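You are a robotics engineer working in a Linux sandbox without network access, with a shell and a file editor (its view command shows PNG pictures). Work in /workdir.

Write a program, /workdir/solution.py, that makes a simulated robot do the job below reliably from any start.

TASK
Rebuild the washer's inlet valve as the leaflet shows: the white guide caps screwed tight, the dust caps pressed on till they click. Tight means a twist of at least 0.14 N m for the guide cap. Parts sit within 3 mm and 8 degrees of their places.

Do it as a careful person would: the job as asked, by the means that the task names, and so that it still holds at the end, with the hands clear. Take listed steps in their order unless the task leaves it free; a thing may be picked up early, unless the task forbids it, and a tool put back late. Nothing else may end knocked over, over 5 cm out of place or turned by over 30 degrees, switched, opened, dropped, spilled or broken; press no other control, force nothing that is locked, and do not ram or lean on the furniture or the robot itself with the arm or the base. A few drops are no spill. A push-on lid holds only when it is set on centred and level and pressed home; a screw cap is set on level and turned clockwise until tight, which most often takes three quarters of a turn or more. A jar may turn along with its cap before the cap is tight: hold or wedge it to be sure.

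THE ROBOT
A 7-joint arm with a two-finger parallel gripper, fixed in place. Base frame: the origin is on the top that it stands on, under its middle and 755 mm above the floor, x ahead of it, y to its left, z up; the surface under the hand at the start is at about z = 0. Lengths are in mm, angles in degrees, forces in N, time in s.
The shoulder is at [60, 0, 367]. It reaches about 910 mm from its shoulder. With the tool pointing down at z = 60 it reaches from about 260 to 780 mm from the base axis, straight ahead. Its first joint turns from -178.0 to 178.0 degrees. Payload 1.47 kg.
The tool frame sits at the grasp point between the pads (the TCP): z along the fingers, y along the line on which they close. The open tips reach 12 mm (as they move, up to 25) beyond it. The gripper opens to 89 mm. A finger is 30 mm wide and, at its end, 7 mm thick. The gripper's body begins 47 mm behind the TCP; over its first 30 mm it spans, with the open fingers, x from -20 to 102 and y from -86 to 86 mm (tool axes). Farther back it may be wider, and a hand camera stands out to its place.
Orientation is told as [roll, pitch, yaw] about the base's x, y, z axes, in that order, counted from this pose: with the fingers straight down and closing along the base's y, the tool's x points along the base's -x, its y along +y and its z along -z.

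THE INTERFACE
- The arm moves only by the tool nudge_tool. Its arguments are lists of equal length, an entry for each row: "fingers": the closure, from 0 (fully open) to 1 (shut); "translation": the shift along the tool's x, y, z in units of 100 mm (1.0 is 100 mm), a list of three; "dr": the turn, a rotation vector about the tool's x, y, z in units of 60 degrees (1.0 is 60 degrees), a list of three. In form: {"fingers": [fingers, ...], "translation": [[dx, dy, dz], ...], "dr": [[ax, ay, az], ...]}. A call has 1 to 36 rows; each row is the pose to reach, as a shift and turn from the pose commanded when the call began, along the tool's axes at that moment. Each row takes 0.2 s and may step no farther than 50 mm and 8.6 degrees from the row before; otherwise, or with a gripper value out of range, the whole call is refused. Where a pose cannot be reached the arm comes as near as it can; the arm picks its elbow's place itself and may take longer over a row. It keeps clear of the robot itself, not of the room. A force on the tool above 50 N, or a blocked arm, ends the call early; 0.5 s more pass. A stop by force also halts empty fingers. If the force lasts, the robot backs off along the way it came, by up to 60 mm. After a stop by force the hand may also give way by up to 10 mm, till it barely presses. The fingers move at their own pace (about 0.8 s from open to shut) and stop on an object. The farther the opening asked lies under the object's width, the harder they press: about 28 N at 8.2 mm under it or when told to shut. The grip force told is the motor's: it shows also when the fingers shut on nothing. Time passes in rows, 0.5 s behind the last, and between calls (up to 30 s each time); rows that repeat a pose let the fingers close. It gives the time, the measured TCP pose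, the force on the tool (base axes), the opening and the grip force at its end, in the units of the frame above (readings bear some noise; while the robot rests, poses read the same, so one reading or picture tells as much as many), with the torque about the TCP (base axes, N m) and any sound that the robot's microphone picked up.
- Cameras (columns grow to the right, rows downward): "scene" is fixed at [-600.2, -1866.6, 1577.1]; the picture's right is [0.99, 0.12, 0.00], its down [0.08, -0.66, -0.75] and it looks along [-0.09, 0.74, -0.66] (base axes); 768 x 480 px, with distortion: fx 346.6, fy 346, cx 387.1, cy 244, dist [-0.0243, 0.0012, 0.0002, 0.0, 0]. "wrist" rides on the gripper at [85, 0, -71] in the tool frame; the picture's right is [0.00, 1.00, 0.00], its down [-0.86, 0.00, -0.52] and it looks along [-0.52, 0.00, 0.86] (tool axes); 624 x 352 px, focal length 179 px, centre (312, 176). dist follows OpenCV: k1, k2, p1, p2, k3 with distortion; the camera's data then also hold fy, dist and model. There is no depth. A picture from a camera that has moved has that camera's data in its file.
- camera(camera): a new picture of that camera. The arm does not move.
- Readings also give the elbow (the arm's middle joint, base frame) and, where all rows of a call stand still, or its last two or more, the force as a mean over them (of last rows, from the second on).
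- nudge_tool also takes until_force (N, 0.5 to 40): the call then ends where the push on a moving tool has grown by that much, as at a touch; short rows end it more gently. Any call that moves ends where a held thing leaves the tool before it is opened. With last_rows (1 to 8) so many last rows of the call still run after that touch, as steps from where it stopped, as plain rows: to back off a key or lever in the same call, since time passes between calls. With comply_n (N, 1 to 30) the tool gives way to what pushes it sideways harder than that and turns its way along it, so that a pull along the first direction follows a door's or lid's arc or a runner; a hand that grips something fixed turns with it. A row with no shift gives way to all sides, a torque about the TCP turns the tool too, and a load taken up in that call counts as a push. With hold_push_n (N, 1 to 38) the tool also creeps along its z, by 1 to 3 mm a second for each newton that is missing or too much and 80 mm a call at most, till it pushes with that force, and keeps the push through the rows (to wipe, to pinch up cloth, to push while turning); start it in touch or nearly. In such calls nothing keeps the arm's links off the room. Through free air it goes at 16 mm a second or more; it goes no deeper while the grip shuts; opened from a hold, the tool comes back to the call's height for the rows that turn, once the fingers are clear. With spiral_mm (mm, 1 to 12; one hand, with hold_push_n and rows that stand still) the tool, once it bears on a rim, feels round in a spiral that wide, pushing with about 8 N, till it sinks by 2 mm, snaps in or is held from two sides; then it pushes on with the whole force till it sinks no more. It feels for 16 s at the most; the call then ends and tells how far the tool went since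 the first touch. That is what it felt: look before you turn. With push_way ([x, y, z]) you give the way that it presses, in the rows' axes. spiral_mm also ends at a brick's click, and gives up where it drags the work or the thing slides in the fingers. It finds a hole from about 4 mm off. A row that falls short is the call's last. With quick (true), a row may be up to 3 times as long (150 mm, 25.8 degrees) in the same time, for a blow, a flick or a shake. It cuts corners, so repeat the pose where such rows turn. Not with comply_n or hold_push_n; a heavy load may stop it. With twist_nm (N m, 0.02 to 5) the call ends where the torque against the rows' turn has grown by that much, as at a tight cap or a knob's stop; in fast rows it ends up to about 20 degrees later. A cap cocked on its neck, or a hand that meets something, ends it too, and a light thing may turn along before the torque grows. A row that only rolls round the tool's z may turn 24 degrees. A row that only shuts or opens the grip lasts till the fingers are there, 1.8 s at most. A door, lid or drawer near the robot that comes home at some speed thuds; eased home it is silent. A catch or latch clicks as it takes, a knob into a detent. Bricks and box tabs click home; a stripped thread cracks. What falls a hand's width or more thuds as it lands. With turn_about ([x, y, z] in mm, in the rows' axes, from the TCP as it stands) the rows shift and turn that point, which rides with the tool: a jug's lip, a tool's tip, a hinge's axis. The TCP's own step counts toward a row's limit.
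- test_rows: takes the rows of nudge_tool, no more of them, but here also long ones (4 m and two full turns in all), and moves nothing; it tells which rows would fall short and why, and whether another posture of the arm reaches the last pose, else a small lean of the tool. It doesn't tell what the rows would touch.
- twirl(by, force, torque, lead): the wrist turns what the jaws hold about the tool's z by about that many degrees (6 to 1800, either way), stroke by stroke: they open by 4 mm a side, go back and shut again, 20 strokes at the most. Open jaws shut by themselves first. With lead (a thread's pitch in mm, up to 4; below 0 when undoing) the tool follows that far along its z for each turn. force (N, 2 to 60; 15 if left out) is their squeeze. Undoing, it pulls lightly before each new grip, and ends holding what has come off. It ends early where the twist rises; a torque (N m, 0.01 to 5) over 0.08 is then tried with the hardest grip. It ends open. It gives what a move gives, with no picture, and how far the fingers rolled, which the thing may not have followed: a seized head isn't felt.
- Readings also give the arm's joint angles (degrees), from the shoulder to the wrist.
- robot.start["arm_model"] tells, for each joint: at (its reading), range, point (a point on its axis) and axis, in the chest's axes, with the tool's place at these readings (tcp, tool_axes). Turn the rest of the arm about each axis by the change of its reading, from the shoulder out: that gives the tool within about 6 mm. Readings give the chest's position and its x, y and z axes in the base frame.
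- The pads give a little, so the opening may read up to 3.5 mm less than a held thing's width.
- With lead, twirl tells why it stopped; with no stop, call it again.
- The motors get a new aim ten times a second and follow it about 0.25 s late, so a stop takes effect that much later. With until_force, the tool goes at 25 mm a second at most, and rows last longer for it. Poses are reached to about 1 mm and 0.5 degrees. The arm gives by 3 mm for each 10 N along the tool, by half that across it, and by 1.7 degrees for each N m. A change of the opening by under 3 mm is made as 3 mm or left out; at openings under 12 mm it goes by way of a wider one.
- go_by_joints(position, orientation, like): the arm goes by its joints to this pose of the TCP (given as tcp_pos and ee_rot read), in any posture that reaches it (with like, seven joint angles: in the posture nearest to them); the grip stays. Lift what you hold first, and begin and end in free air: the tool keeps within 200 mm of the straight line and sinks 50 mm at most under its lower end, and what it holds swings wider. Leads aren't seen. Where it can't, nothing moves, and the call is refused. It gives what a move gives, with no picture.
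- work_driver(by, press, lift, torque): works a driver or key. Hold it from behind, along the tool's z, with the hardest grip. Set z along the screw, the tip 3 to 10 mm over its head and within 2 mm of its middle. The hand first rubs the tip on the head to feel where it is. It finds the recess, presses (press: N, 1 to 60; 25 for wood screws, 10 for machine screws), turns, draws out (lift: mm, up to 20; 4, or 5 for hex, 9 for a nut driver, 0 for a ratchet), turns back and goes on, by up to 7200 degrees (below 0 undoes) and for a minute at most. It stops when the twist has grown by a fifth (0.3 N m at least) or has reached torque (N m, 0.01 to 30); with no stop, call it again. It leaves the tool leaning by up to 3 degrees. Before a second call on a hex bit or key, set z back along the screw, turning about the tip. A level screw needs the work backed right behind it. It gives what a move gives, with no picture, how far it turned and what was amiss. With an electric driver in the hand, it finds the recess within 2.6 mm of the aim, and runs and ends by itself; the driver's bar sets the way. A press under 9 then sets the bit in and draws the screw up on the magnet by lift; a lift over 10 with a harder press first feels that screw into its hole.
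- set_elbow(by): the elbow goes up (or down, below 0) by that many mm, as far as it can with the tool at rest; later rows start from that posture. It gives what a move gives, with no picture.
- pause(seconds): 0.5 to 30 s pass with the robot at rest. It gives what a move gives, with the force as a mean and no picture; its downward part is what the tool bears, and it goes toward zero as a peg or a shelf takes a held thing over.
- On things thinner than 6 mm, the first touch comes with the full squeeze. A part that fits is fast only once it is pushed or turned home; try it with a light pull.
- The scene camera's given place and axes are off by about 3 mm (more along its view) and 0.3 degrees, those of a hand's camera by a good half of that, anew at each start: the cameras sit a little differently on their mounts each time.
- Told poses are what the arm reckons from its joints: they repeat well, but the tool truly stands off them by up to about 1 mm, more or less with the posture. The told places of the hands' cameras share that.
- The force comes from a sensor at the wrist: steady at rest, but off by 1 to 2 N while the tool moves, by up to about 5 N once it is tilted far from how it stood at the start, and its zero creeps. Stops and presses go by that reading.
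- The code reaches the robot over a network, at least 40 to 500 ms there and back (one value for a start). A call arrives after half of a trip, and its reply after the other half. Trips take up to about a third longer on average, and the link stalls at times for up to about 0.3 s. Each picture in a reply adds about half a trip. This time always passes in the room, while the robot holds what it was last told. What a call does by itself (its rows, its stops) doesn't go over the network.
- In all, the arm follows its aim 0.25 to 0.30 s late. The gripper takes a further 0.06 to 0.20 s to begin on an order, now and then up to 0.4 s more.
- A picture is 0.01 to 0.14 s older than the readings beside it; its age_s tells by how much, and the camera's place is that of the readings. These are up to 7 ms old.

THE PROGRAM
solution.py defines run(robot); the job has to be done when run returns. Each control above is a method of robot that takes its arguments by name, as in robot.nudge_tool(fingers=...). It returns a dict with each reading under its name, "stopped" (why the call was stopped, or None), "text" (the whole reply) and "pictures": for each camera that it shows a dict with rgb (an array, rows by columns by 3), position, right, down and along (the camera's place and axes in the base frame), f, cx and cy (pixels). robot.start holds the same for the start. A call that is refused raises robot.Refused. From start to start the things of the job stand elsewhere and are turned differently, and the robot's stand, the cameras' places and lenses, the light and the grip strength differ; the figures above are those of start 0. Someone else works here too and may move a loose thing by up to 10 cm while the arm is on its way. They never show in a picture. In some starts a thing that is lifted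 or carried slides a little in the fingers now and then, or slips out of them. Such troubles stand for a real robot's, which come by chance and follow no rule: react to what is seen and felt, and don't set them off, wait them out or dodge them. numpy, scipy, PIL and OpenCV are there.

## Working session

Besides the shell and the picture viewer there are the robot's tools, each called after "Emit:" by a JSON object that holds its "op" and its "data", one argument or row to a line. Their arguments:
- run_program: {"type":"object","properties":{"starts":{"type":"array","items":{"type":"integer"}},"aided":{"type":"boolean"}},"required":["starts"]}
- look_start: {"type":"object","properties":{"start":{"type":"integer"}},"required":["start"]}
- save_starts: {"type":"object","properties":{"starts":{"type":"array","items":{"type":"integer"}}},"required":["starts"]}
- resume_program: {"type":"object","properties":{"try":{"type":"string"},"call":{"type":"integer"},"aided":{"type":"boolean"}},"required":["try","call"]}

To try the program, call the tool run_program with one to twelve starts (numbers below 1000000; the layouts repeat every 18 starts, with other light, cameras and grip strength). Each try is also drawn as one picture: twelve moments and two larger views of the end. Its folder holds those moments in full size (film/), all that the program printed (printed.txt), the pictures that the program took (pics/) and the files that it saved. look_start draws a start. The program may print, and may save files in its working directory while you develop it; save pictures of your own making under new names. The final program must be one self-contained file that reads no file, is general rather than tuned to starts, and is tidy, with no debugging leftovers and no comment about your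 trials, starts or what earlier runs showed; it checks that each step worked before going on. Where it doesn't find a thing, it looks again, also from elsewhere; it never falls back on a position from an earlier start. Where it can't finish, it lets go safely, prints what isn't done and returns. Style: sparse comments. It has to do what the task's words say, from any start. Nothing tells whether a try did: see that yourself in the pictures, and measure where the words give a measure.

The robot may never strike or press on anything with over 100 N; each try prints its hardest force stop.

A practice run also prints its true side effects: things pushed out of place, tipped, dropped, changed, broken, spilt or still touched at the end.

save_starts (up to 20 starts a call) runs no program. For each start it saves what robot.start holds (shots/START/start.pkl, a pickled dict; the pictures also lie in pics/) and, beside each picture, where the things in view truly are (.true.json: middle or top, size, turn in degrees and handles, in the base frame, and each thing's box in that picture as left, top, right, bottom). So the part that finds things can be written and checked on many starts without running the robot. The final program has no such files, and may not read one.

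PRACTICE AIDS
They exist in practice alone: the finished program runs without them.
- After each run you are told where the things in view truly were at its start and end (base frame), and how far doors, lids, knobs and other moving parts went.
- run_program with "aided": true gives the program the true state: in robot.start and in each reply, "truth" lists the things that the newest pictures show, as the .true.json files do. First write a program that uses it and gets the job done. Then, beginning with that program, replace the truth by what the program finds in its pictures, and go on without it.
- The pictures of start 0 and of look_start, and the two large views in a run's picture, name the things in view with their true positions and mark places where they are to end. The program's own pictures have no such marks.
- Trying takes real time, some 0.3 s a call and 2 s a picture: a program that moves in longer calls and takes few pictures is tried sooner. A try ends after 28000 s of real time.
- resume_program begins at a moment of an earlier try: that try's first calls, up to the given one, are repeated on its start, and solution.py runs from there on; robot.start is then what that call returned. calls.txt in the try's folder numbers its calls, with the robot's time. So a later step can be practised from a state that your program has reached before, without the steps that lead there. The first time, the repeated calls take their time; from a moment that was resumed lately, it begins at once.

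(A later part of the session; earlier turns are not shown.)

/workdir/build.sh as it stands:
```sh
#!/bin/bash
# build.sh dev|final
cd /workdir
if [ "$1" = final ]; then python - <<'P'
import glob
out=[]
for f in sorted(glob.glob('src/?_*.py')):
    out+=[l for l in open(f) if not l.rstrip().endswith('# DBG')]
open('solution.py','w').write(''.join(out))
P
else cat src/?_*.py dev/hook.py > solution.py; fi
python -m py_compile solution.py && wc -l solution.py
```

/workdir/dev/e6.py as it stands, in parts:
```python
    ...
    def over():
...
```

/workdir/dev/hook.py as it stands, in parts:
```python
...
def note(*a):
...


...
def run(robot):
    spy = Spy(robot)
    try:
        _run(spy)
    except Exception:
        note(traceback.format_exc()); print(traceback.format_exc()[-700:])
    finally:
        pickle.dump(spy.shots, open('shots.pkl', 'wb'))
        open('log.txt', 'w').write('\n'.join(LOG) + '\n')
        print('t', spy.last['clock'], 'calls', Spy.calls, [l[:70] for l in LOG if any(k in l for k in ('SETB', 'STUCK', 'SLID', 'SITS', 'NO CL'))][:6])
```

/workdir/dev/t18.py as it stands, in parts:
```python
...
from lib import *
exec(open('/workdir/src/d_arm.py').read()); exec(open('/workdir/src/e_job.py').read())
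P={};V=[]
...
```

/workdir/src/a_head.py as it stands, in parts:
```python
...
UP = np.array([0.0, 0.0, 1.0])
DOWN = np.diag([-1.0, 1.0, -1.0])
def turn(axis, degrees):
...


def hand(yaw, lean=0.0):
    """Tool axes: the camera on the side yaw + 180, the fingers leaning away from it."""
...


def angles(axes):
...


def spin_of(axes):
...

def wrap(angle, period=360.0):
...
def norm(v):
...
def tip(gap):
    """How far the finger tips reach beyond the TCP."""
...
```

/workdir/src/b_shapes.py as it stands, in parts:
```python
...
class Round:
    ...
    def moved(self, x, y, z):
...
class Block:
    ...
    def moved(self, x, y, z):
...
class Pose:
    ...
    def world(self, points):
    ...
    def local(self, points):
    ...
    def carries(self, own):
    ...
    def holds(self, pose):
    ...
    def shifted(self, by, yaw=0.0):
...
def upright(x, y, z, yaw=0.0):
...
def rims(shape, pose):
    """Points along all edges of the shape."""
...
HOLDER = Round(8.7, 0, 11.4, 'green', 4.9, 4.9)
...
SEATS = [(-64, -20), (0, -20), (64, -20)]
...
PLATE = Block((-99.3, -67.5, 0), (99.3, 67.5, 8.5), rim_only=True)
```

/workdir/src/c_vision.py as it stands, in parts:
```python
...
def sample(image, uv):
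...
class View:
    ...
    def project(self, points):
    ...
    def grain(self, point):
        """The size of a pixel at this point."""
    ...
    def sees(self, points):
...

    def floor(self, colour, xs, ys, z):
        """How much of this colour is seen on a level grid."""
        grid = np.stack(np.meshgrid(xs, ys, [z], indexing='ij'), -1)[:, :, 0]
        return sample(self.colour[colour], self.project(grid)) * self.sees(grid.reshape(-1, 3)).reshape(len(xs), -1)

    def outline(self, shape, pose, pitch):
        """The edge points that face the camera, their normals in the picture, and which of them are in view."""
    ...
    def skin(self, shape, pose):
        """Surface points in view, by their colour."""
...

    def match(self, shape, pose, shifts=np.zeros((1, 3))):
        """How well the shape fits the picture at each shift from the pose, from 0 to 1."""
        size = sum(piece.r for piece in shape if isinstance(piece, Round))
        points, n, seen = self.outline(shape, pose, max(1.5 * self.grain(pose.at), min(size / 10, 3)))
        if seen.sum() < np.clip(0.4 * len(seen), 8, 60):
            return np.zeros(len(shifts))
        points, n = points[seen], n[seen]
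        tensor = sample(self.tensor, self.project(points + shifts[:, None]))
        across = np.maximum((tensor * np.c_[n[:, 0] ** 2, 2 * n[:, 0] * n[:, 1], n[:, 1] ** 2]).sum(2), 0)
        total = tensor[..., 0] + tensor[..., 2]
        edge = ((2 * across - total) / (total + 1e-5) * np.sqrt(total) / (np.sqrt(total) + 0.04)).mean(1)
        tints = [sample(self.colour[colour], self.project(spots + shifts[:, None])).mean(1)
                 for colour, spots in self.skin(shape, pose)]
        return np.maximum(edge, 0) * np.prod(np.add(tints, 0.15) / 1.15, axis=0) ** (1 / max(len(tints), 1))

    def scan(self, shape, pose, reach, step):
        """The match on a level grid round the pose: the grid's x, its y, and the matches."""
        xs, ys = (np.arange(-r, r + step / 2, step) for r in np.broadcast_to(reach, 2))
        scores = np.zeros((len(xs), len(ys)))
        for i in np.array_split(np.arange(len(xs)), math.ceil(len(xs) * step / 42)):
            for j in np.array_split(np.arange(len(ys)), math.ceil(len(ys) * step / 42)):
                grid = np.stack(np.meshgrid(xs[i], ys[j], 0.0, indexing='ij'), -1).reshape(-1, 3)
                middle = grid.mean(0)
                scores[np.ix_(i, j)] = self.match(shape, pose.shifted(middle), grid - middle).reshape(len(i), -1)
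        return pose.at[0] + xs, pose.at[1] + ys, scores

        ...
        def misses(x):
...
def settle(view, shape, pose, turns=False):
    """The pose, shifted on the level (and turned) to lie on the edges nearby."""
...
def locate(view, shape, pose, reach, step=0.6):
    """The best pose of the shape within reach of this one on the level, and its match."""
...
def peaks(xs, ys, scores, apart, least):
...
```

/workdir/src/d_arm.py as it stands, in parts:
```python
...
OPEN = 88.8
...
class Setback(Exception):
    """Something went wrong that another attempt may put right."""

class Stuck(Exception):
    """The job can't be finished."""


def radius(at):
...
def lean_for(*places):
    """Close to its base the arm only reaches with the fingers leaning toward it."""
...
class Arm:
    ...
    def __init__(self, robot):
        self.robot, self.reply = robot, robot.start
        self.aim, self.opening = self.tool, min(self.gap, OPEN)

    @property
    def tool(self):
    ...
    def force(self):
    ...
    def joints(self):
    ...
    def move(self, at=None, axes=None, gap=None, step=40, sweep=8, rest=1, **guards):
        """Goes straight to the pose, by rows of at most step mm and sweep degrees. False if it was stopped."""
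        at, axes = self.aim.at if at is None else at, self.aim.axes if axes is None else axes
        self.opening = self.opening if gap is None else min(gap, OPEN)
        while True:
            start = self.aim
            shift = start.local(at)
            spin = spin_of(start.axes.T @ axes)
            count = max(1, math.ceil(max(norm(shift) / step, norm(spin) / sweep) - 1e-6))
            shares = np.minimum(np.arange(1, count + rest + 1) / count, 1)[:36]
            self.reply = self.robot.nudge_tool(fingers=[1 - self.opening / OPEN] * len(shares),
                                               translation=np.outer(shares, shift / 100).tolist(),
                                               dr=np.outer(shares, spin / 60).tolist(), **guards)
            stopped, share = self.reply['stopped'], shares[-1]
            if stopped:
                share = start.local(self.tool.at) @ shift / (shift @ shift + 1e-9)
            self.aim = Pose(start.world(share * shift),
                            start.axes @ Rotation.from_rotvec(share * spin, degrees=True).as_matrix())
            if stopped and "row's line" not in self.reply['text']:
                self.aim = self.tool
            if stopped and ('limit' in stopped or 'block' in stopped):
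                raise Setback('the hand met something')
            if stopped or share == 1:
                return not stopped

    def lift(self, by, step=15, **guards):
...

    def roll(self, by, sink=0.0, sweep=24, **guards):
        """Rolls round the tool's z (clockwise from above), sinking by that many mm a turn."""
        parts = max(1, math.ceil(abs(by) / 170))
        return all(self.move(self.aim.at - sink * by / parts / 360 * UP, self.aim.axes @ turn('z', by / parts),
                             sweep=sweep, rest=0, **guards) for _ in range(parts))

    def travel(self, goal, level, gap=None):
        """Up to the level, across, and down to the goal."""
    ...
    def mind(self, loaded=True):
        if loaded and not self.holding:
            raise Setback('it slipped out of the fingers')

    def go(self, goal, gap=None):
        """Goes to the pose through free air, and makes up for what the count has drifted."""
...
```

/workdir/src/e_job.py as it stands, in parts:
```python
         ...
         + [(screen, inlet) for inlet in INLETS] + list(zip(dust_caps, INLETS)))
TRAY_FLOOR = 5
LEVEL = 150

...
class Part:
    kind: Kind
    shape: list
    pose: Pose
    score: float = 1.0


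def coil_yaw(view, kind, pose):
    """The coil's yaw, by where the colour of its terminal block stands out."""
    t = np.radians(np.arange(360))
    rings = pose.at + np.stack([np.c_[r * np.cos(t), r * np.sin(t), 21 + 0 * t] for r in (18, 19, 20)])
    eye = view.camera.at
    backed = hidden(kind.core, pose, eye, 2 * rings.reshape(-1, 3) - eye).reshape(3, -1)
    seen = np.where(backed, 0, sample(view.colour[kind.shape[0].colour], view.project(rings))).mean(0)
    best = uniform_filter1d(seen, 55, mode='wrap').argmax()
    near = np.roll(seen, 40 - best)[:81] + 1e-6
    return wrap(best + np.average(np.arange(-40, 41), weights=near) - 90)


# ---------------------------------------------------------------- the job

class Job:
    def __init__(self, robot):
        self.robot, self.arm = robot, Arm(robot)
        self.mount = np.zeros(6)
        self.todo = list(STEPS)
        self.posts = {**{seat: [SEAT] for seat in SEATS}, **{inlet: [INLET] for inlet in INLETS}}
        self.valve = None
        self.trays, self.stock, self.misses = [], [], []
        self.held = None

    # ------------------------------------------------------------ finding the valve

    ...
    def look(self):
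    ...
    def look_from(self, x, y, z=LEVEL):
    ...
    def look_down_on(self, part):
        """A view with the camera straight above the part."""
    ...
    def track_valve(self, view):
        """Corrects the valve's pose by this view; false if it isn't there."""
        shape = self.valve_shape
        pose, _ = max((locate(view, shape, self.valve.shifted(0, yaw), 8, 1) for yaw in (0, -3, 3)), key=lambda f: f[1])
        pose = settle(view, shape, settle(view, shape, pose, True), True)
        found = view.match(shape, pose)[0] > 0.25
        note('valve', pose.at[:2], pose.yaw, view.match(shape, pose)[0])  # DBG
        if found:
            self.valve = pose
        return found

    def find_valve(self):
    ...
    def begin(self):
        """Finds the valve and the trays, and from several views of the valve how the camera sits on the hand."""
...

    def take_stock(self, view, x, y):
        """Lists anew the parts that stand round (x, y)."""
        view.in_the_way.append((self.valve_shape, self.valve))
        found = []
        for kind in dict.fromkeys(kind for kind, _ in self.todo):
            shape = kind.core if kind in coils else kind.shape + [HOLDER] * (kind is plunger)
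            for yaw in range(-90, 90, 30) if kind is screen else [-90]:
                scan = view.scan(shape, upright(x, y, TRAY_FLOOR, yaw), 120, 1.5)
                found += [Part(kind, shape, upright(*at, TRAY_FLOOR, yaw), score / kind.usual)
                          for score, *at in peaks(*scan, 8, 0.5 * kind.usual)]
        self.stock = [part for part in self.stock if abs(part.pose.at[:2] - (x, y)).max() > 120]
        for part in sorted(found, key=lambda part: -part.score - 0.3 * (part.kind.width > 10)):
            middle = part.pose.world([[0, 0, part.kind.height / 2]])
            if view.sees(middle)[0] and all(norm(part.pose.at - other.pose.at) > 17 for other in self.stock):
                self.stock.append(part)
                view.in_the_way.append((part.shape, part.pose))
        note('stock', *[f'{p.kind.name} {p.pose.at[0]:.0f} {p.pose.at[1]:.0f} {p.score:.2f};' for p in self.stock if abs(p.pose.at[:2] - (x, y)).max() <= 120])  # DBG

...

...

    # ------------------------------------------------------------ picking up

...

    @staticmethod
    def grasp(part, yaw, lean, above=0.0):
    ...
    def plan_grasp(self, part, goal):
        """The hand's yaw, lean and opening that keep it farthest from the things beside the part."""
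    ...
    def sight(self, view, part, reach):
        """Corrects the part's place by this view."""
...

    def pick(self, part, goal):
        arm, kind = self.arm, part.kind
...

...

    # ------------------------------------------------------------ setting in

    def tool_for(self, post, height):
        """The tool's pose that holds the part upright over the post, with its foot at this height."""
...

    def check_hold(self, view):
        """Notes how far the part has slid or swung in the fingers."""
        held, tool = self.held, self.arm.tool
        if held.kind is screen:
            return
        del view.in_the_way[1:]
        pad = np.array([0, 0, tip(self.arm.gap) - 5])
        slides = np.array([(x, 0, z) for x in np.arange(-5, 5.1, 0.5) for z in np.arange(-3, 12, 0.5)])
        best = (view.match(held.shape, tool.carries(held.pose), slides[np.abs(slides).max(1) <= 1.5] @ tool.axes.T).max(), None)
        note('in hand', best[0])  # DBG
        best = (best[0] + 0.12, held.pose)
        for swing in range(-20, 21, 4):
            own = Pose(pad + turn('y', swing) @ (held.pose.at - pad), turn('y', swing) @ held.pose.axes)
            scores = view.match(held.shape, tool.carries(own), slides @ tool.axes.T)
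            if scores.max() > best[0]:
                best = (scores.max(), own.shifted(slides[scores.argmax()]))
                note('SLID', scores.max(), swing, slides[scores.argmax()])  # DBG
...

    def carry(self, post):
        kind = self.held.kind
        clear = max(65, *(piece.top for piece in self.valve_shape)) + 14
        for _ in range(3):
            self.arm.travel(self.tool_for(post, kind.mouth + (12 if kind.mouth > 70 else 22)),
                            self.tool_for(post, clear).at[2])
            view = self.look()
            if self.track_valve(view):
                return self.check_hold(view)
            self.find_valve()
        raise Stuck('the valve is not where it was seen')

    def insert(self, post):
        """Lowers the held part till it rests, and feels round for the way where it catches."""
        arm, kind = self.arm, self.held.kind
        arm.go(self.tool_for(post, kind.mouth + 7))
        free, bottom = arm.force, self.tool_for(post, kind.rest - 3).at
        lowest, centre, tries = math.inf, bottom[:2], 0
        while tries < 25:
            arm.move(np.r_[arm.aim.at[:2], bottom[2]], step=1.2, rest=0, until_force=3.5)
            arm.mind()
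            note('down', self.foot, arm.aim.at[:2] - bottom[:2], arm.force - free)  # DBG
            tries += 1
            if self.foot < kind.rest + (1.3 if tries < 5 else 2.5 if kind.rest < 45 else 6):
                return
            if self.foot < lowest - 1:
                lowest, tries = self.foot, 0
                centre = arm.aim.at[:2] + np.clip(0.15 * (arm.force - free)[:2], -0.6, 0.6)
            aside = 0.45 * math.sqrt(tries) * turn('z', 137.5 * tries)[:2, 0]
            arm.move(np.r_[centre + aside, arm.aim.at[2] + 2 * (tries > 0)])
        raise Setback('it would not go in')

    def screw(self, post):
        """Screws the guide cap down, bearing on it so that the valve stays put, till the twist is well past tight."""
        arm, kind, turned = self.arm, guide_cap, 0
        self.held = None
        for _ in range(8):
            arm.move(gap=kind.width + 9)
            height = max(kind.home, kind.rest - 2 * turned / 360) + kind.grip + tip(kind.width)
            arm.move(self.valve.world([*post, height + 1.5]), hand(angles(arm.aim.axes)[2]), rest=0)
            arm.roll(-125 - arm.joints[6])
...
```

```bash
cd /workdir && python - <<'P'
s=open('src/c_vision.py').read()
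a=s.index('    def match('); b=s.index('    def scan(')
s=s[:a]+'''    def match(self, shape, pose, shifts=np.zeros((1, 3)), tinted=True):
        """How well the shape fits the picture at each shift from the pose, from 0 to 1."""
        size = sum(piece.r for piece in shape if isinstance(piece, Round))
        points, n, seen = self.outline(shape, pose, max(1.5 * self.grain(pose.at), min(size / 10, 3)))
        if seen.sum() < np.clip(0.4 * len(seen), 8, 60):
            return np.zeros(len(shifts))
        points, n = points[seen], n[seen]
        tensor = sample(self.tensor, self.project(points + shifts[:, None]))
        across = np.maximum((tensor * np.c_[n[:, 0] ** 2, 2 * n[:, 0] * n[:, 1], n[:, 1] ** 2]).sum(2), 0)
        total = tensor[..., 0] + tensor[..., 2]
        edge = ((2 * across - total) / (total + 1e-5) * np.sqrt(total) / (np.sqrt(total) + 0.04)).mean(1)
        tints = [self.tint(colour, spots + shifts[:, None]) for colour, spots in self.skin(shape, pose) if tinted]
        return np.maximum(edge, 0) * np.prod(np.add(tints, 0.15) / 1.15, axis=0) ** (1 / max(len(tints), 1))

'''+s[b:]
s=s.replace('''    def floor(self''','''    def tint(self, colour, points):
        """How much of this colour is seen, as a mean over each row of points."""
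        return sample(self.colour[colour], self.project(points)).mean(1)

    def floor(self''')
open('src/c_vision.py','w').write(s)

s=open('src/d_arm.py').read()
s=s.replace('''        self.aim, self.opening = self.tool, min(self.gap, OPEN)
''','''        self.aim, self.opening = self.tool, min(self.gap, OPEN)
        self.clicks = 0
''')
s=s.replace('''            stopped, share = self.reply['stopped'], shares[-1]
''','''            self.clicks += 'snap' in self.reply['text']
            stopped, share = self.reply['stopped'], shares[-1]
''')
s=s.replace('''    def roll(''','''    def feel_down(self, to, step=1.2):
        """Goes down to this height, unless it touches something on the way. True if it did."""
        return not self.move(np.r_[self.aim.at[:2], to], step=step, rest=0, until_force=3.5)

    def bear_down(self):
        """Presses down with 5 to 25 N."""
        for _ in range(8):
            if not 5 < self.force[2] < 25:
                self.move(self.aim.at + (0.5 if self.force[2] > 5 else -0.8) * UP)

    def roll(''')
s=s.replace('''class Stuck(''','''class Slip(Setback):
    """The part has dropped out of the fingers."""


class Stuck(''')
s=s.replace("raise Setback('it slipped out of the fingers')","raise Slip('it slipped out of the fingers')")
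open('src/d_arm.py','w').write(s)

s=open('src/e_job.py').read()
a=s.index('def coil_yaw'); b=s.index('# ---------------------------------------------------------------- the job')
s=s[:a]+'''def postures(kind, fallen):
    """The shapes and poses in which such a part may be seen on a floor at the origin."""
    shape = kind.core if kind in coils else kind.shape
    rolls = range(-90, 90, 30) if kind is screen else [-90]
    for roll in rolls:
        yield shape + [HOLDER] * (kind is plunger), upright(0, 0, 0, roll)
    if fallen:
        tilts = [turn('z', heading) @ turn('y', 103 if kind is diaphragm else 90) @ turn('z', roll)
                 for heading in range(0, 180 if kind in (plunger, *coils) else 360, 15) for roll in rolls[::3]]
        tilts += [DOWN] * (kind in (diaphragm, *dust_caps)) + [np.eye(3)] * (kind is plunger)
        for axes in tilts:
            pose = Pose(-kind.height / 2 * axes[:, 2], axes)
            yield shape, pose.shifted(-rims(kind.core, pose)[:, 2].min() * UP)


def coil_yaw(view, part):
    """The coil's yaw, by where the colour of its terminal block stands out."""
    block = [(x, 17.4, 18) for x in range(-8, 9)] + [(x, y, 18) for x in (-8, -7, 7, 8) for y in (15.6, 16.5)]
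    beside = [(x, y, 18) for x in (-10.8, -9.8, 9.8, 10.8) for y in (15.6, 16.5, 17.4)]
    poses = [upright(*part.pose.at, yaw) for yaw in range(360)]
    on, off = (view.tint(part.shape[0].colour, np.array([pose.world(points) for pose in poses]))
               for points in (block, beside))
    return poses[uniform_filter1d(on - off, 5, mode='wrap').argmax()]


'''+s[b:]
s=s.replace('''    score: float = 1.0
''','''    score: float = 1.0

    @property
    def middle(self):
        return self.pose.world(self.kind.height / 2 * UP)

    @property
    def stands(self):
        return self.pose.axes[2, 2] > 0.9
''')
s=s.replace('''        self.held = None

    # ---''','''        self.dropped = set()
        self.held = self.taken_from = None

    # ---''',1)
s=s.replace('''        found = view.match(shape, pose)[0] > 0.25
        note('valve', pose.at[:2], pose.yaw, view.match(shape, pose)[0])  # DBG
''','''        found = view.match(shape, pose, tinted=False)[0] > 0.27
        note('valve', pose.at[:2], pose.yaw, view.match(shape, pose, tinted=False)[0])  # DBG
''')
a=s.index('    def take_stock'); b=s.index('    # ------------------------------------------------------------ picking up')
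s=s[:a]+'''    def floor_under(self, view, at):
        """The height of the plate, a tray or the table, whichever lies round this point."""
        if (np.abs(self.valve.local(at)) < PLATE.hi)[:2].all():
            return PLATE.top
        ring = HOLDER.ring(24, TRAY_FLOOR, np.linspace(0, 2 * np.pi, 36)) + at * [1, 1, 0]
        return TRAY_FLOOR * (view.tint('green', ring[None])[0] >= view.tint('wood', ring[None])[0])

    def take_stock(self, view, x, y):
        """Lists anew the parts that lie round (x, y)."""
        view.in_the_way.append((self.valve_shape, self.valve))
        found = []
        for kind in dict.fromkeys(kind for kind, _ in self.todo):
            for shape, pose in postures(kind, kind in self.dropped):
                scan = view.scan(shape, pose.shifted([x, y, TRAY_FLOOR]), 120, 1.5)
                found += [Part(kind, shape, Pose(np.r_[at, pose.at[2] + TRAY_FLOOR], pose.axes), score / kind.usual)
                          for score, *at in peaks(*scan, 8, 0.5 * kind.usual)]
        self.stock = [part for part in self.stock if abs(part.middle[:2] - (x, y)).max() > 120]
        for part in sorted(found, key=lambda part: -part.score - 0.3 * (part.kind.width > 10)):
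            if view.sees(part.middle[None])[0] and all(norm(part.middle - other.middle) > 17 for other in self.stock):
                ray = part.middle - view.camera.at
                part.pose = part.pose.shifted(ray / ray[2] * (self.floor_under(view, part.middle) - TRAY_FLOOR))
                self.stock.append(part)
                view.in_the_way.append((part.shape, part.pose))
        note('stock', *[f'{p.kind.name} {p.middle[0]:.0f} {p.middle[1]:.0f} {p.middle[2]:.0f} {p.score:.2f}{"" if p.stands else " LIES"};' for p in self.stock if abs(p.pose.at[:2] - (x, y)).max() <= 120])  # DBG

    def misses_near(self, part):
        return sum(kind is part.kind and norm(at - part.middle) < 8 for kind, at in self.misses)

    def find(self, kind):
        """Looks for such a part on the trays, then round them, and at last also for one that has fallen over."""
        def seen_round(spot):
            return [part for part in self.stock if part.kind is kind and abs(part.middle[:2] - spot).max() <= 120
                    and self.misses_near(part) < 3]

        trays = sorted(self.trays, key=lambda tray: -sum(part.score for part in seen_round(tray)))
        for _ in range(2):
            for x, y in trays + [(x + dx, y + dy) for x, y in trays for dx in (100, -100) for dy in (-100, 100)]:
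                self.take_stock(self.look_from(x + 20, y), x, y)
                if seen_round((x, y)):
                    return max(seen_round((x, y)), key=lambda part: part.score - 0.3 * self.misses_near(part))
            self.dropped.add(kind)
        raise Stuck(f'no {kind.name} is in sight')

'''+s[b:]
a=s.index('    def pick(self'); b=s.index('    # ------------------------------------------------------------ setting in')
s=s[:a]+'''    def grip(self, part, goal):
        """Takes hold of a standing part, with the hand set for bringing it to the goal."""
        arm, kind = self.arm, part.kind
        if kind in coils:
            view = self.look_down_on(part)
            self.sight(view, part, 10)
            part.pose = coil_yaw(view, part)
            note('coil yaw', part.pose.yaw)  # DBG
        yaw, lean, gap = self.plan_grasp(part, goal)
        arm.travel(self.grasp(part, yaw, lean, max(35, kind.height + 10 - kind.grip)), 135, gap)
        view = self.look()
        self.sight(view, part, 10)
        if kind is screen:
            part.pose = max((part.pose.shifted(0, by) for by in range(-21, 22, 3)),
                            key=lambda pose: view.match(part.shape, pose)[0])
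            part.pose = settle(view, part.shape, part.pose, True)
            yaw += wrap(part.pose.yaw - yaw, 180)
        arm.go(self.grasp(part, yaw, lean, max(12, kind.height + 8 - kind.grip)))
        self.close_on(part, self.grasp(part, yaw, lean), kind.width)

    def close_on(self, part, tool, width):
        arm, kind = self.arm, part.kind
        if not any(arm.move(tool.at, step=5, until_force=6) for _ in range(2)) and arm.tool.at[2] > tool.at[2] + 2:
            raise Setback('the fingers met something beside it')
        pose, score = locate(self.look(), part.shape, part.pose, 5)
        note('between', score, pose.at - part.pose.at)  # DBG
        if score < kind.usual - 0.35 or score > 0.2 and norm(pose.at - part.pose.at) > 2.5:
            raise Setback('it is not between the fingers')
        arm.move(gap=max(0, width - kind.squeeze), rest=2)
        if not arm.holding or abs(arm.gap - width) > 5.5:
            raise Setback('the fingers did not get hold of it')
        own = arm.tool.holds(part.pose)
        self.held, self.taken_from = Part(kind, kind.shape, Pose(own.at * [1, 0, 1], own.axes)), arm.aim

    def pick(self, part, goal):
        try:
            if not part.stands:
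                raise Stuck('it has fallen over')
            self.grip(part, goal)
        except Setback:
            self.misses.append((part.kind, part.middle))
            raise
        self.stock = [other for other in self.stock if other is not part]
        self.arm.lift(22, step=10)
        self.arm.mind()

    def let_go(self):
        kind, self.held = self.held.kind, None
        self.arm.move(gap=self.arm.gap + 12)
        self.arm.lift(kind.height - kind.grip + 10)

    def set_down(self, tool):
        self.arm.travel(tool.shifted(22 * UP), LEVEL)
        self.arm.feel_down(tool.at[2] - 2)
        self.let_go()

'''+s[b:]
a=s.index('    def check_hold'); b=s.index('    def carry')
s=s[:a]+'''    def check_hold(self, view):
        """Notes how far the part has slid or swung in the fingers."""
        held, tool = self.held, self.arm.tool
        del view.in_the_way[1:]
        pad = np.array([0, 0, tip(self.arm.gap) - 5])
        slides = np.array([(x, 0, z) for x in np.arange(-5, 5.1, 0.5) for z in np.arange(-3, 12, 0.5)])
        slight = slides[np.abs(slides).max(1) <= 1.5]
        best = view.match(held.shape, tool.carries(held.pose), slight @ tool.axes.T).max() + 0.12
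        note('in hand', best - 0.12)  # DBG
        for own in [Pose(pad, turn('y', swing)).carries(held.pose.shifted(-pad)) for swing in range(-20, 21, 4)]:
            scores = view.match(held.shape, tool.carries(own), slides @ tool.axes.T)
            if scores.max() > best:
                best, held.pose = scores.max(), own.shifted(slides[scores.argmax()])
                note('SLID', scores.max(), spin_of(own.axes @ DOWN), slides[scores.argmax()])  # DBG

'''+s[b:]
a=s.index('    def carry')
s=s[:a]+'''    def carry(self, post):
        kind = self.held.kind
        clear = max(65, *(piece.top for piece in self.valve_shape)) + 14
        self.arm.travel(self.tool_for(post, kind.mouth + (12 if kind.mouth > 70 else 22)),
                        self.tool_for(post, clear).at[2])
        view = self.look()
        if not self.track_valve(view):
            self.find_valve()
            raise Setback('the valve was not where it was seen')
        if kind is not screen:
            self.check_hold(view)

    def insert(self, post):
        """Lowers the held part till it rests, and feels round for the way where it catches."""
        arm, kind = self.arm, self.held.kind
        arm.go(self.tool_for(post, kind.mouth + 7))
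        free, bottom = arm.force, self.tool_for(post, kind.rest - 7).at
        lowest, centre, tries = math.inf, bottom[:2], 0
        while tries < 25:
            touched = arm.feel_down(bottom[2])
            arm.mind()
            note('down', self.foot, arm.aim.at[:2] - bottom[:2], arm.force - free)  # DBG
            if not touched:
                raise Setback('it met no seat')
            tries += 1
            if self.foot < kind.rest + (1.3 if tries < 5 else 2.5 if kind.rest < 45 else 6):
                return
            if self.foot < lowest - 1:
                lowest, tries = self.foot, 0
                centre = arm.aim.at[:2] + np.clip(0.15 * (arm.force - free)[:2], -0.6, 0.6)
            aside = 0.45 * math.sqrt(tries) * turn('z', 137.5 * tries)[:2, 0]
            arm.move(np.r_[centre + aside, arm.aim.at[2] + 2 * (tries > 0)])
        raise Setback('it would not go in')

    # ------------------------------------------------------------ making fast

    def screw(self, part, post):
        """Screws the guide cap down, bearing on it so that the valve stays put. The turn till it was well tight."""
        arm, kind, turned, firm = self.arm, guide_cap, 0, 0
        arm.travel(self.grasp(part, 180, 0, kind.height + 10 - kind.grip), 135, kind.width + 9)
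        for _ in range(8):
            height = max(kind.home, kind.rest - PITCH * turned / 360) + kind.grip + tip(kind.width)
            arm.move(self.valve.world([*post, height + 1.5]), hand(angles(arm.aim.axes)[2]), step=15, rest=0)
            arm.roll(-125 - arm.joints[6])
            arm.move(gap=kind.width - kind.squeeze)
            arm.mind()
            arm.lift(-1.5)
            arm.bear_down()
            before = angles(arm.tool.axes)[2]
            free = arm.roll(250, PITCH, 20 if turned < 700 else 10, twist_nm=0.1)
            turned += (before - angles(arm.tool.axes)[2] + 10) % 360 - 10
            note('  stroke', turned, arm.reply['wrist_torque'], arm.force, arm.tool.at - arm.aim.at, [round(j) for j in arm.joints])  # DBG
            while not free and firm < 8 and arm.joints[6] < 160:
                arm.bear_down()
                arm.move(axes=arm.aim.axes @ turn('z', 2))
                turned += 2
                twist = arm.reply['wrist_torque'][2]
                firm += (twist > 1.4 * TIGHT) + 8 * (twist > 2.4 * TIGHT)
                note('  step', arm.reply['wrist_torque'], arm.force, arm.tool.at - arm.aim.at)  # DBG
            arm.move(gap=kind.width + 9)
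            if firm >= 8:
                note('screwed', turned)  # DBG
                arm.lift(kind.height - kind.grip + 10)
                arm.roll(-arm.joints[6])
                return turned
        raise Stuck('a guide cap would not get tight')

    def press(self, kind, post, most):
        """Presses on the part with shut fingers till it clicks, or with this force at the most."""
        arm, clicks = self.arm, self.arm.clicks
        axes = hand(180, lean_for(self.valve.world([*post, 0])) / 2)
        top = self.valve.world([*post, kind.home + kind.height]) - axes[:, 2] * tip(0)
        arm.travel(Pose(top + 25 * UP, axes), 135, 0)
        free = arm.force[2]
        arm.feel_down(top[2] - 4)
        while arm.force[2] - free < most and arm.clicks == clicks and arm.aim.at[2] > top[2] - 16:
            arm.move(arm.aim.at - (1.5 if 10 < most - arm.force[2] + free else 0.7) * UP, step=1)
        note('pressed', arm.force, arm.tool.at[2] - top[2], arm.clicks - clicks)  # DBG
        arm.lift(25)

    def align(self, part, post, within):
        """Turns the coil on its stem till its terminals face the inlets. True if they do."""
        for _ in range(4):
            view = self.look_down_on(part)
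            self.sight(view, part, 3)
            part.pose = coil_yaw(view, part)
            note('coil yaw', part.pose.yaw, self.valve.yaw)  # DBG
            if abs(wrap(part.pose.yaw - self.valve.yaw)) < within:
                return True
            note('ALIGN')  # DBG
            self.grip(part, part.pose.at)
            tool = self.tool_for(post, part.kind.home + 1)
            self.arm.move(tool.at, tool.axes)
            self.let_go()
        return False

    def inspect(self, kind, post):
        """The part as it sits on its post, if it is there."""
        view = self.look_from(self.valve.at[0] + 20, self.valve.at[1], 135)
        if not self.track_valve(view):
            self.find_valve()
            view = self.look()
        beneath = [piece for piece in self.valve_shape if piece.colour != kind.shape[0].colour or kind not in coils]
        view.in_the_way.append((beneath, self.valve))
        home = Pose(self.valve.world([*post, kind.home]), self.valve.axes)
        ups = np.arange(-2, kind.mouth - kind.home + 2, 0.25)
        scores = view.match(kind.shape[1:] if kind is screen else kind.core, home, ups[:, None] * UP)
        note('check', scores.max(), ups[scores.argmax()])  # DBG
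        if scores.max() > 0.42 * kind.usual:
            return Part(kind, kind.core if kind in coils else kind.shape, home.shifted(ups[scores.argmax()] * UP))
        return None

    def fasten(self, part, post, clicks):
        """Screws, presses or turns the part home. True if it then sits as it should."""
        kind = part.kind
        if kind in coils:
            return part.pose.at[2] < kind.home + 3 and self.align(part, post, 4.5)
        if kind is guide_cap:
            if part.pose.at[2] > kind.rest + 4:
                return False
            self.screw(part, post)
            seen = self.inspect(kind, post)
            if not seen or seen.pose.at[2] > kind.home + 3:
                raise Stuck('a guide cap is tight but not down on its seat')
            return True
        if kind in dust_caps:
            for _ in range(2):
                if self.arm.clicks == clicks and part.pose.at[2] < kind.home + 15:
                    self.press(kind, post, 40)
            return self.arm.clicks > clicks and self.inspect(kind, post) is not None
        for most in (4, 10):
            if part and part.pose.at[2] > kind.home + 1.9:
                self.press(kind, post, most)
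                part = self.inspect(kind, post)
        return part is not None and part.pose.at[2] < kind.home + 3

    # ------------------------------------------------------------ the steps

    def fit_part(self, kind, post):
        note('=====', kind.name, post)  # DBG
        clicks, tries = self.arm.clicks, 0
        for attempt in range(12):
            try:
                if self.held and tries > 1:
                    self.set_down(self.taken_from)
                if not self.held:
                    part = self.inspect(kind, post) if attempt else None
                    if part and self.fasten(part, post, clicks):
                        self.posts[post] += [piece.moved(0, 0, kind.home) for piece in kind.shape if piece.colour]
                        return
                    if part: note('SITS BADLY', part.pose.at, part.pose.yaw)  # DBG
                    tries = 0
                    self.pick(part or self.find(kind), self.valve.world([*post, 0]))
                tries += 1
                self.carry(post)
                self.insert(post)
                self.let_go()
            except Setback as setback:
                print(f'Trying the {kind.name} again: {setback}.')
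                note('SETBACK', setback)  # DBG
                if isinstance(setback, Slip):
                    self.dropped.add(kind)
                self.back_off()
        raise Stuck(f'the {kind.name} could not be fitted')

    def check_coils(self):
        """The coils sit loosely, so later work may have turned them."""
        for kind, seat in zip(coils, SEATS):
            home = Pose(self.valve.world([*seat, kind.home]), self.valve.axes)
            if not self.align(Part(kind, kind.core, home), seat, 5.5):
                raise Stuck(f'the {kind.name} is not turned right')

    def back_off(self):
        """Raises the hand off whatever it is at, and lets go of nothing but what is lost already."""
        arm = self.arm
        if not (self.held and arm.holding):
            self.held = None
            arm.move(gap=max(arm.opening, arm.gap + 8))
        arm.lift(max(0, min(45, 135 - arm.aim.at[2]) if radius(arm.aim.at) > 190 else 68 - arm.aim.at[2]))

    def withdraw(self):
        self.back_off()
        if self.held:
            self.set_down(self.taken_from)
        self.arm.travel(Pose(np.array([300.0, -250, 250]), hand(180)), LEVEL, OPEN)


def run(robot):
    job = Job(robot)
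    try:
        job.begin()
        while job.todo:
            job.fit_part(*job.todo[0])
            job.todo.pop(0)
        job.check_coils()
        print('The valve is rebuilt.')
    except (Stuck, Setback, robot.Refused) as trouble:
        note('STUCK', trouble)  # DBG
        print(f'Stopped: {trouble}. Not done:', ', '.join(kind.name for kind, _ in job.todo) or 'the last check')
    try:
        job.withdraw()
    except (Setback, robot.Refused) as trouble:
        print(f'The hand could not be drawn clear: {trouble}.')
'''
s=s.replace("TRAY_FLOOR = 5\n","TIGHT = 0.14\nPITCH = 2\nTRAY_FLOOR = 5\n")
s=s.replace('''        beneath = [piece for piece in self.valve_shape if piece.colour != kind.shape[0].colour or kind not in coils]
        view.in_the_way.append((beneath, self.valve))
''','''        view.in_the_way.append((self.valve_shape, self.valve))
''')
open('src/e_job.py','w').write(s)
P
sed -i "s/'SITS', 'NO CL'/'SITS', 'ALIGN', 'LIES'/" dev/hook.py; ./build.sh dev
```

```text
1186 solution.py
```

Emit:
{"op": "run_program", "data": {
  "starts": [19,20,21,22,23,24,25,26],
  "aided": true
}}

```text
start 19: the program ran to its end; ended at 1104 s after 730 calls; force stops 0; side effects: none; picture: runs/012_start19/film.png
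truly, at the start (base frame, mm): inlet valve body middle [239.0, -225.0, 28.0], turned -97.0 degrees; red solenoid coil middle [297.0, -545.0, 19.0], turned -90.0 degrees; yellow solenoid coil middle [297.0, -610.0, 19.0], turned -90.0 degrees; blue solenoid coil middle [297.0, -480.0, 19.0], turned -90.0 degrees; guide cap middle [300.0, 115.0, 35.0], turned -90.0 degrees; guide cap middle [300.0, 45.0, 35.0], turned -90.0 degrees; guide cap middle [300.0, -25.0, 35.0], turned -90.0 degrees; red dust cap middle [178.0, -580.0, 25.0], turned -90.0 degrees; blue dust cap middle [178.0, -510.0, 25.0], turned -90.0 degrees; inlet valve leaflet middle [490.0, -250.0, 133.0], turned -90.0 degrees; sparkling water jug middle [580.0, 120.0, 65.0], turned 0.0 degrees; green parts tray middle [240.0, 45.0, 8.0], turned -90.0 degrees
truly, at the end (base frame, mm): inlet valve body middle [238.0, -225.0, 28.0], turned -97.0 degrees; red solenoid coil middle [228.0, -160.0, 76.0], turned -98.0 degrees; yellow solenoid coil middle [221.0, -223.0, 76.0], turned -98.0 degrees; blue solenoid coil middle [213.0, -287.0, 76.0], turned -97.0 degrees; inlet screen middle [279.0, -266.0, 57.0], turned -97.0 degrees; guide cap middle [211.0, -286.0, 64.0], turned -89.0 degrees; guide cap middle [219.0, -223.0, 64.0], turned -90.0 degrees; guide cap middle [226.0, -159.0, 64.0], turned -90.0 degrees; red dust cap middle [287.0, -195.0, 54.0], turned -90.0 degrees; blue dust cap middle [248.0, -513.0, 21.0], turned 63.0 degrees; inlet valve leaflet middle [490.0, -250.0, 133.0], turned -90.0 degrees; green parts tray middle [240.0, -545.0, 6.0], turned -90.0 degrees; green parts tray middle [240.0, 45.0, 8.0], turned -90.0 degrees
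Trying the blue dust cap again: it slipped out of the fingers.
Stopped: it has fallen over. Not done: blue dust cap
t 1104.4 calls 730 ['#552 ALIGN', '#712 SETBACK it slipped out of the fingers', '#726 stock blue dust cap 250 -514 21 0.92 LIES;', '#726 STUCK it has fallen over']

start 20: the program ran to its end; ended at 985 s after 504 calls; force stops 3, the hardest at 56 N; side effects: none; picture: runs/012_start20/film.png
truly, at the start (base frame, mm): inlet valve body middle [226.0, -192.0, 28.0], turned -92.0 degrees; red solenoid coil middle [297.0, -495.0, 19.0], turned -90.0 degrees; yellow solenoid coil middle [297.0, -560.0, 19.0], turned -90.0 degrees; blue solenoid coil middle [297.0, -430.0, 19.0], turned -90.0 degrees; guide cap middle [300.0, 165.0, 35.0], turned -90.0 degrees; guide cap middle [300.0, 95.0, 35.0], turned -90.0 degrees; guide cap middle [300.0, 25.0, 35.0], turned -90.0 degrees; red dust cap middle [178.0, -530.0, 25.0], turned -90.0 degrees; blue dust cap middle [178.0, -460.0, 25.0], turned -90.0 degrees; inlet valve leaflet middle [490.0, -200.0, 133.0], turned -90.0 degrees; sparkling water jug middle [580.0, 170.0, 65.0], turned 0.0 degrees; green parts tray middle [240.0, 95.0, 8.0], turned -90.0 degrees
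truly, at the end (base frame, mm): inlet valve body middle [226.0, -192.0, 28.0], turned -92.0 degrees; valve diaphragm middle [206.0, -191.0, 48.0], turned -90.0 degrees; steel plunger middle [240.0, 160.0, 20.0], turned -90.0 degrees; red solenoid coil middle [297.0, -495.0, 19.0], turned -90.0 degrees; valve diaphragm middle [203.0, -255.0, 48.0], turned -95.0 degrees; steel plunger middle [206.0, -191.0, 62.0], turned -90.0 degrees; yellow solenoid coil middle [297.0, -560.0, 19.0], turned -90.0 degrees; valve diaphragm middle [209.0, -128.0, 48.0], turned -120.0 degrees; steel plunger middle [203.0, -255.0, 62.0], turned -90.0 degrees; blue solenoid coil middle [297.0, -430.0, 19.0], turned -90.0 degrees; inlet screen middle [235.0, -460.0, 16.0], turned -90.0 degrees; inlet screen middle [235.0, -530.0, 16.0], turned -90.0 degrees; guide cap middle [272.0, 152.0, 35.0], turned -90.0 degrees; guide cap middle [300.0, 95.0, 35.0], turned -91.0 degrees; guide cap middle [300.0, 25.0, 35.0], turned -90.0 degrees; red dust cap middle [178.0, -530.0, 25.0], turned -90.0 degrees
Trying the plunger again: it is not where it was seen.
Trying the plunger again: it is not where it was seen.
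Trying the plunger again: it is not where it was seen.
Trying the plunger again: it is not where it was seen.
Trying the plunger again: the hand met something.
Trying the plunger again: it is not where it was seen.
Trying the plunger again: the hand met something.
Trying the plunger again: it is not where it was seen.
Trying the plunger again: the hand met something.
Stopped: it has fallen over. Not done: plunger, guide cap, guide cap, guide cap, red coil, yellow coil, blue coil, screen, screen, red dust cap, blue dust cap
t 985.0 calls 504 ['#122 SETBACK it is not where it was seen', '#214 SETBACK it is not where it was seen', '#251 SETBACK it is not where it was seen', '#288 SETBACK it is not where it was seen', '#316 SETBACK the hand met something', '#353 SETBACK it is not where it was seen']

start 21: the program ran to its end; ended at 1064 s after 716 calls; force stops 0; side effects: none; picture: runs/012_start21/film.png
truly, at the start (base frame, mm): inlet valve body middle [281.0, -284.0, 28.0], turned -91.0 degrees; valve diaphragm middle [230.0, 60.0, 13.0], turned -90.0 degrees; steel plunger middle [290.0, 60.0, 20.0], turned -90.0 degrees; red solenoid coil middle [347.0, -595.0, 19.0], turned -90.0 degrees; valve diaphragm middle [230.0, -5.0, 13.0], turned -90.0 degrees; steel plunger middle [290.0, -5.0, 20.0], turned -90.0 degrees; yellow solenoid coil middle [347.0, -660.0, 19.0], turned -90.0 degrees; valve diaphragm middle [230.0, -70.0, 13.0], turned -90.0 degrees; steel plunger middle [290.0, -70.0, 20.0], turned -90.0 degrees; blue solenoid coil middle [347.0, -530.0, 19.0], turned -90.0 degrees; inlet screen middle [285.0, -560.0, 16.0], turned -90.0 degrees; inlet screen middle [285.0, -630.0, 16.0], turned -90.0 degrees; guide cap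 middle [350.0, 65.0, 35.0], turned -90.0 degrees; guide cap middle [350.0, -5.0, 35.0], turned -90.0 degrees; guide cap middle [350.0, -75.0, 35.0], turned -90.0 degrees; red dust cap middle [228.0, -630.0, 25.0], turned -90.0 degrees
truly, at the end (base frame, mm): inlet valve body middle [281.0, -285.0, 28.0], turned -90.0 degrees; red solenoid coil middle [263.0, -222.0, 76.0], turned -89.0 degrees; yellow solenoid coil middle [263.0, -286.0, 76.0], turned -90.0 degrees; blue solenoid coil middle [262.0, -350.0, 76.0], turned -90.0 degrees; guide cap middle [260.0, -349.0, 64.0], turned -90.0 degrees; guide cap middle [261.0, -285.0, 64.0], turned -91.0 degrees; guide cap middle [261.0, -221.0, 64.0], turned -90.0 degrees; red dust cap middle [326.0, -250.0, 54.0], turned -90.0 degrees; blue dust cap middle [325.0, -322.0, 54.0], turned -90.0 degrees; inlet valve leaflet middle [540.0, -300.0, 133.0], turned -90.0 degrees; green parts tray middle [290.0, -6.0, 8.0], turned -90.0 degrees; green parts tray middle [290.0, -595.0, 6.0], turned -90.0 degrees
The valve is rebuilt.
t 1064.0 calls 716 []

start 22: the program ran to its end; ended at 1460 s after 773 calls; force stops 0; side effects: none; picture: runs/012_start22/film.png
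truly, at the start (base frame, mm): inlet valve body middle [246.0, -222.0, 28.0], turned -106.0 degrees; steel plunger middle [240.0, 110.0, 20.0], turned -90.0 degrees; red solenoid coil middle [297.0, -545.0, 19.0], turned -90.0 degrees; steel plunger middle [240.0, 45.0, 20.0], turned -90.0 degrees; yellow solenoid coil middle [297.0, -610.0, 19.0], turned -90.0 degrees; steel plunger middle [240.0, -20.0, 20.0], turned -90.0 degrees; blue solenoid coil middle [297.0, -480.0, 19.0], turned -90.0 degrees; inlet screen middle [235.0, -510.0, 16.0], turned -90.0 degrees; inlet screen middle [235.0, -580.0, 16.0], turned -90.0 degrees; guide cap middle [300.0, 115.0, 35.0], turned -90.0 degrees; guide cap middle [300.0, 45.0, 35.0], turned -90.0 degrees; guide cap middle [300.0, -25.0, 35.0], turned -90.0 degrees; red dust cap middle [178.0, -580.0, 25.0], turned -90.0 degrees; blue dust cap middle [178.0, -510.0, 25.0], turned -90.0 degrees; green parts tray middle [240.0, -545.0, 6.0], turned -90.0 degrees
truly, at the end (base frame, mm): inlet valve body middle [244.0, -220.0, 28.0], turned -105.0 degrees; red solenoid coil middle [244.0, -154.0, 76.0], turned -106.0 degrees; yellow solenoid coil middle [227.0, -216.0, 76.0], turned -106.0 degrees; blue solenoid coil middle [210.0, -278.0, 76.0], turned -105.0 degrees; guide cap middle [208.0, -277.0, 64.0], turned -89.0 degrees; guide cap middle [225.0, -215.0, 64.0], turned -89.0 degrees; guide cap middle [242.0, -153.0, 64.0], turned -105.0 degrees; red dust cap middle [297.0, -197.0, 54.0], turned -90.0 degrees; blue dust cap middle [278.0, -267.0, 54.0], turned -90.0 degrees; inlet valve leaflet middle [490.0, -250.0, 133.0], turned -90.0 degrees; green parts tray middle [240.0, 45.0, 8.0], turned -90.0 degrees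; green parts tray middle [240.0, -545.0, 6.0], turned -90.0 degrees
The valve is rebuilt.
t 1459.8 calls 773 []

start 23: the program ran to its end; ended at 1322 s after 757 calls; force stops 0; side effects: none; picture: runs/012_start23/film.png
truly, at the start (base frame, mm): inlet valve body middle [300.0, -236.0, 28.0], turned -86.0 degrees; valve diaphragm middle [230.0, 110.0, 13.0], turned -90.0 degrees; steel plunger middle [290.0, 110.0, 20.0], turned -90.0 degrees; red solenoid coil middle [347.0, -545.0, 19.0], turned -90.0 degrees; valve diaphragm middle [230.0, 45.0, 13.0], turned -90.0 degrees; steel plunger middle [290.0, 45.0, 20.0], turned -90.0 degrees; yellow solenoid coil middle [347.0, -610.0, 19.0], turned -90.0 degrees; valve diaphragm middle [230.0, -20.0, 13.0], turned -90.0 degrees; steel plunger middle [290.0, -20.0, 20.0], turned -90.0 degrees; blue solenoid coil middle [347.0, -480.0, 19.0], turned -90.0 degrees; inlet screen middle [285.0, -510.0, 16.0], turned -90.0 degrees; inlet screen middle [285.0, -580.0, 16.0], turned -90.0 degrees; guide cap middle [350.0, 115.0, 35.0], turned -90.0 degrees; guide cap middle [350.0, 45.0, 35.0], turned -90.0 degrees; guide cap middle [350.0, -25.0, 35.0], turned -90.0 degrees; red dust cap middle [228.0, -580.0, 25.0], turned -90.0 degrees
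truly, at the end (base frame, mm): inlet valve body middle [299.0, -236.0, 28.0], turned -86.0 degrees; red solenoid coil middle [277.0, -173.0, 76.0], turned -86.0 degrees; yellow solenoid coil middle [281.0, -237.0, 76.0], turned -86.0 degrees; blue solenoid coil middle [286.0, -301.0, 76.0], turned -85.0 degrees; guide cap middle [284.0, -301.0, 64.0], turned -90.0 degrees; guide cap middle [279.0, -237.0, 64.0], turned -90.0 degrees; guide cap middle [275.0, -173.0, 64.0], turned -106.0 degrees; red dust cap middle [341.0, -197.0, 54.0], turned -90.0 degrees; blue dust cap middle [347.0, -269.0, 54.0], turned -90.0 degrees; inlet valve leaflet middle [540.0, -250.0, 133.0], turned -90.0 degrees; green parts tray middle [290.0, 46.0, 8.0], turned -90.0 degrees; green parts tray middle [290.0, -545.0, 6.0], turned -90.0 degrees
Trying the diaphragm again: it is not where it was seen.
Trying the diaphragm again: it is not between the fingers.
The valve is rebuilt.
t 1321.8 calls 757 ['#35 SETBACK it is not where it was seen', '#105 SETBACK it is not between the fingers']

start 24: the program ran to its end; ended at 1290 s after 759 calls; force stops 0; side effects: none; picture: runs/012_start24/film.png
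truly, at the start (base frame, mm): inlet valve body middle [292.0, -233.0, 28.0], turned -87.0 degrees; red solenoid coil middle [347.0, -545.0, 19.0], turned -90.0 degrees; yellow solenoid coil middle [347.0, -610.0, 19.0], turned -90.0 degrees; blue solenoid coil middle [347.0, -480.0, 19.0], turned -90.0 degrees; inlet screen middle [285.0, -510.0, 16.0], turned -90.0 degrees; guide cap middle [350.0, 115.0, 35.0], turned -90.0 degrees; guide cap middle [350.0, 45.0, 35.0], turned -90.0 degrees; guide cap middle [350.0, -25.0, 35.0], turned -90.0 degrees; red dust cap middle [228.0, -580.0, 25.0], turned -90.0 degrees; blue dust cap middle [228.0, -510.0, 25.0], turned -90.0 degrees; inlet valve leaflet middle [540.0, -250.0, 133.0], turned -90.0 degrees; sparkling water jug middle [630.0, 120.0, 65.0], turned 0.0 degrees; green parts tray middle [290.0, 45.0, 8.0], turned -90.0 degrees
truly, at the end (base frame, mm): inlet valve body middle [292.0, -232.0, 28.0], turned -87.0 degrees; red solenoid coil middle [270.0, -169.0, 76.0], turned -87.0 degrees; yellow solenoid coil middle [274.0, -233.0, 76.0], turned -86.0 degrees; blue solenoid coil middle [277.0, -296.0, 76.0], turned -87.0 degrees; guide cap middle [275.0, -297.0, 64.0], turned -89.0 degrees; guide cap middle [272.0, -233.0, 64.0], turned -96.0 degrees; guide cap middle [268.0, -169.0, 64.0], turned -90.0 degrees; red dust cap middle [335.0, -194.0, 54.0], turned -91.0 degrees; blue dust cap middle [338.0, -266.0, 54.0], turned -90.0 degrees; inlet valve leaflet middle [540.0, -250.0, 133.0], turned -90.0 degrees; green parts tray middle [290.0, -545.0, 6.0], turned -90.0 degrees; green parts tray middle [290.0, 46.0, 8.0], turned -90.0 degrees
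The valve is rebuilt.
t 1290.3 calls 759 ['#96 SLID 0.32 [-11.85 12.01 -89.42] [-4.50 0.00 4.50]']

start 25: the program ran to its end; ended at 1248 s after 718 calls; force stops 0; side effects: none; picture: runs/012_start25/film.png
truly, at the start (base frame, mm): inlet valve body middle [248.0, -297.0, 28.0], turned -94.0 degrees; red solenoid coil middle [297.0, -595.0, 19.0], turned -90.0 degrees; yellow solenoid coil middle [297.0, -660.0, 19.0], turned -90.0 degrees; blue solenoid coil middle [297.0, -530.0, 19.0], turned -90.0 degrees; guide cap middle [300.0, 65.0, 35.0], turned -90.0 degrees; guide cap middle [300.0, -5.0, 35.0], turned -90.0 degrees; guide cap middle [300.0, -75.0, 35.0], turned -90.0 degrees; red dust cap middle [178.0, -630.0, 25.0], turned -90.0 degrees; blue dust cap middle [178.0, -560.0, 25.0], turned -90.0 degrees; inlet valve leaflet middle [490.0, -300.0, 133.0], turned -90.0 degrees; sparkling water jug middle [580.0, 70.0, 65.0], turned 0.0 degrees; green parts tray middle [240.0, -5.0, 8.0], turned -90.0 degrees
truly, at the end (base frame, mm): inlet valve body middle [247.0, -297.0, 28.0], turned -94.0 degrees; red solenoid coil middle [234.0, -233.0, 76.0], turned -95.0 degrees; yellow solenoid coil middle [229.0, -296.0, 76.0], turned -93.0 degrees; blue solenoid coil middle [225.0, -360.0, 76.0], turned -94.0 degrees; guide cap middle [223.0, -360.0, 64.0], turned -104.0 degrees; guide cap middle [228.0, -296.0, 64.0], turned -89.0 degrees; guide cap middle [232.0, -232.0, 64.0], turned -90.0 degrees; red dust cap middle [295.0, -265.0, 54.0], turned -90.0 degrees; blue dust cap middle [290.0, -336.0, 54.0], turned -90.0 degrees; inlet valve leaflet middle [490.0, -300.0, 133.0], turned -90.0 degrees; green parts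 tray middle [240.0, -5.0, 8.0], turned -90.0 degrees; green parts tray middle [240.0, -595.0, 6.0], turned -90.0 degrees
The valve is rebuilt.
t 1247.6 calls 718 []

start 26: the program ran to its end; ended at 1387 s after 754 calls; force stops 0; side effects: none; picture: runs/012_start26/film.png
truly, at the start (base frame, mm): inlet valve body middle [252.0, -271.0, 28.0], turned -86.0 degrees; steel plunger middle [240.0, 60.0, 20.0], turned -90.0 degrees; red solenoid coil middle [297.0, -595.0, 19.0], turned -90.0 degrees; steel plunger middle [240.0, -5.0, 20.0], turned -90.0 degrees; yellow solenoid coil middle [297.0, -660.0, 19.0], turned -90.0 degrees; valve diaphragm middle [180.0, -70.0, 13.0], turned -90.0 degrees; blue solenoid coil middle [297.0, -530.0, 19.0], turned -90.0 degrees; inlet screen middle [235.0, -560.0, 16.0], turned -90.0 degrees; inlet screen middle [235.0, -630.0, 16.0], turned -90.0 degrees; guide cap middle [300.0, 65.0, 35.0], turned -90.0 degrees; guide cap middle [300.0, -5.0, 35.0], turned -90.0 degrees; guide cap middle [300.0, -75.0, 35.0], turned -90.0 degrees; red dust cap middle [178.0, -630.0, 25.0], turned -90.0 degrees; blue dust cap middle [178.0, -560.0, 25.0], turned -90.0 degrees; green parts tray middle [240.0, -595.0, 6.0], turned -90.0 degrees
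truly, at the end (base frame, mm): inlet valve body middle [251.0, -270.0, 28.0], turned -86.0 degrees; red solenoid coil middle [228.0, -207.0, 76.0], turned -87.0 degrees; yellow solenoid coil middle [233.0, -271.0, 76.0], turned -84.0 degrees; blue solenoid coil middle [238.0, -335.0, 76.0], turned -87.0 degrees; guide cap middle [236.0, -336.0, 64.0], turned -105.0 degrees; guide cap middle [231.0, -272.0, 64.0], turned -90.0 degrees; guide cap middle [226.0, -208.0, 64.0], turned -90.0 degrees; red dust cap middle [293.0, -231.0, 54.0], turned -81.0 degrees; blue dust cap middle [299.0, -303.0, 54.0], turned -90.0 degrees; inlet valve leaflet middle [490.0, -300.0, 133.0], turned -90.0 degrees; green parts tray middle [240.0, -5.0, 8.0], turned -90.0 degrees; green parts tray middle [240.0, -595.0, 6.0], turned -90.0 degrees
Trying the guide cap again: it slipped out of the fingers.
The valve is rebuilt.
t 1386.9 calls 754 ['#217 SETBACK it slipped out of the fingers', '#554 ALIGN']
```

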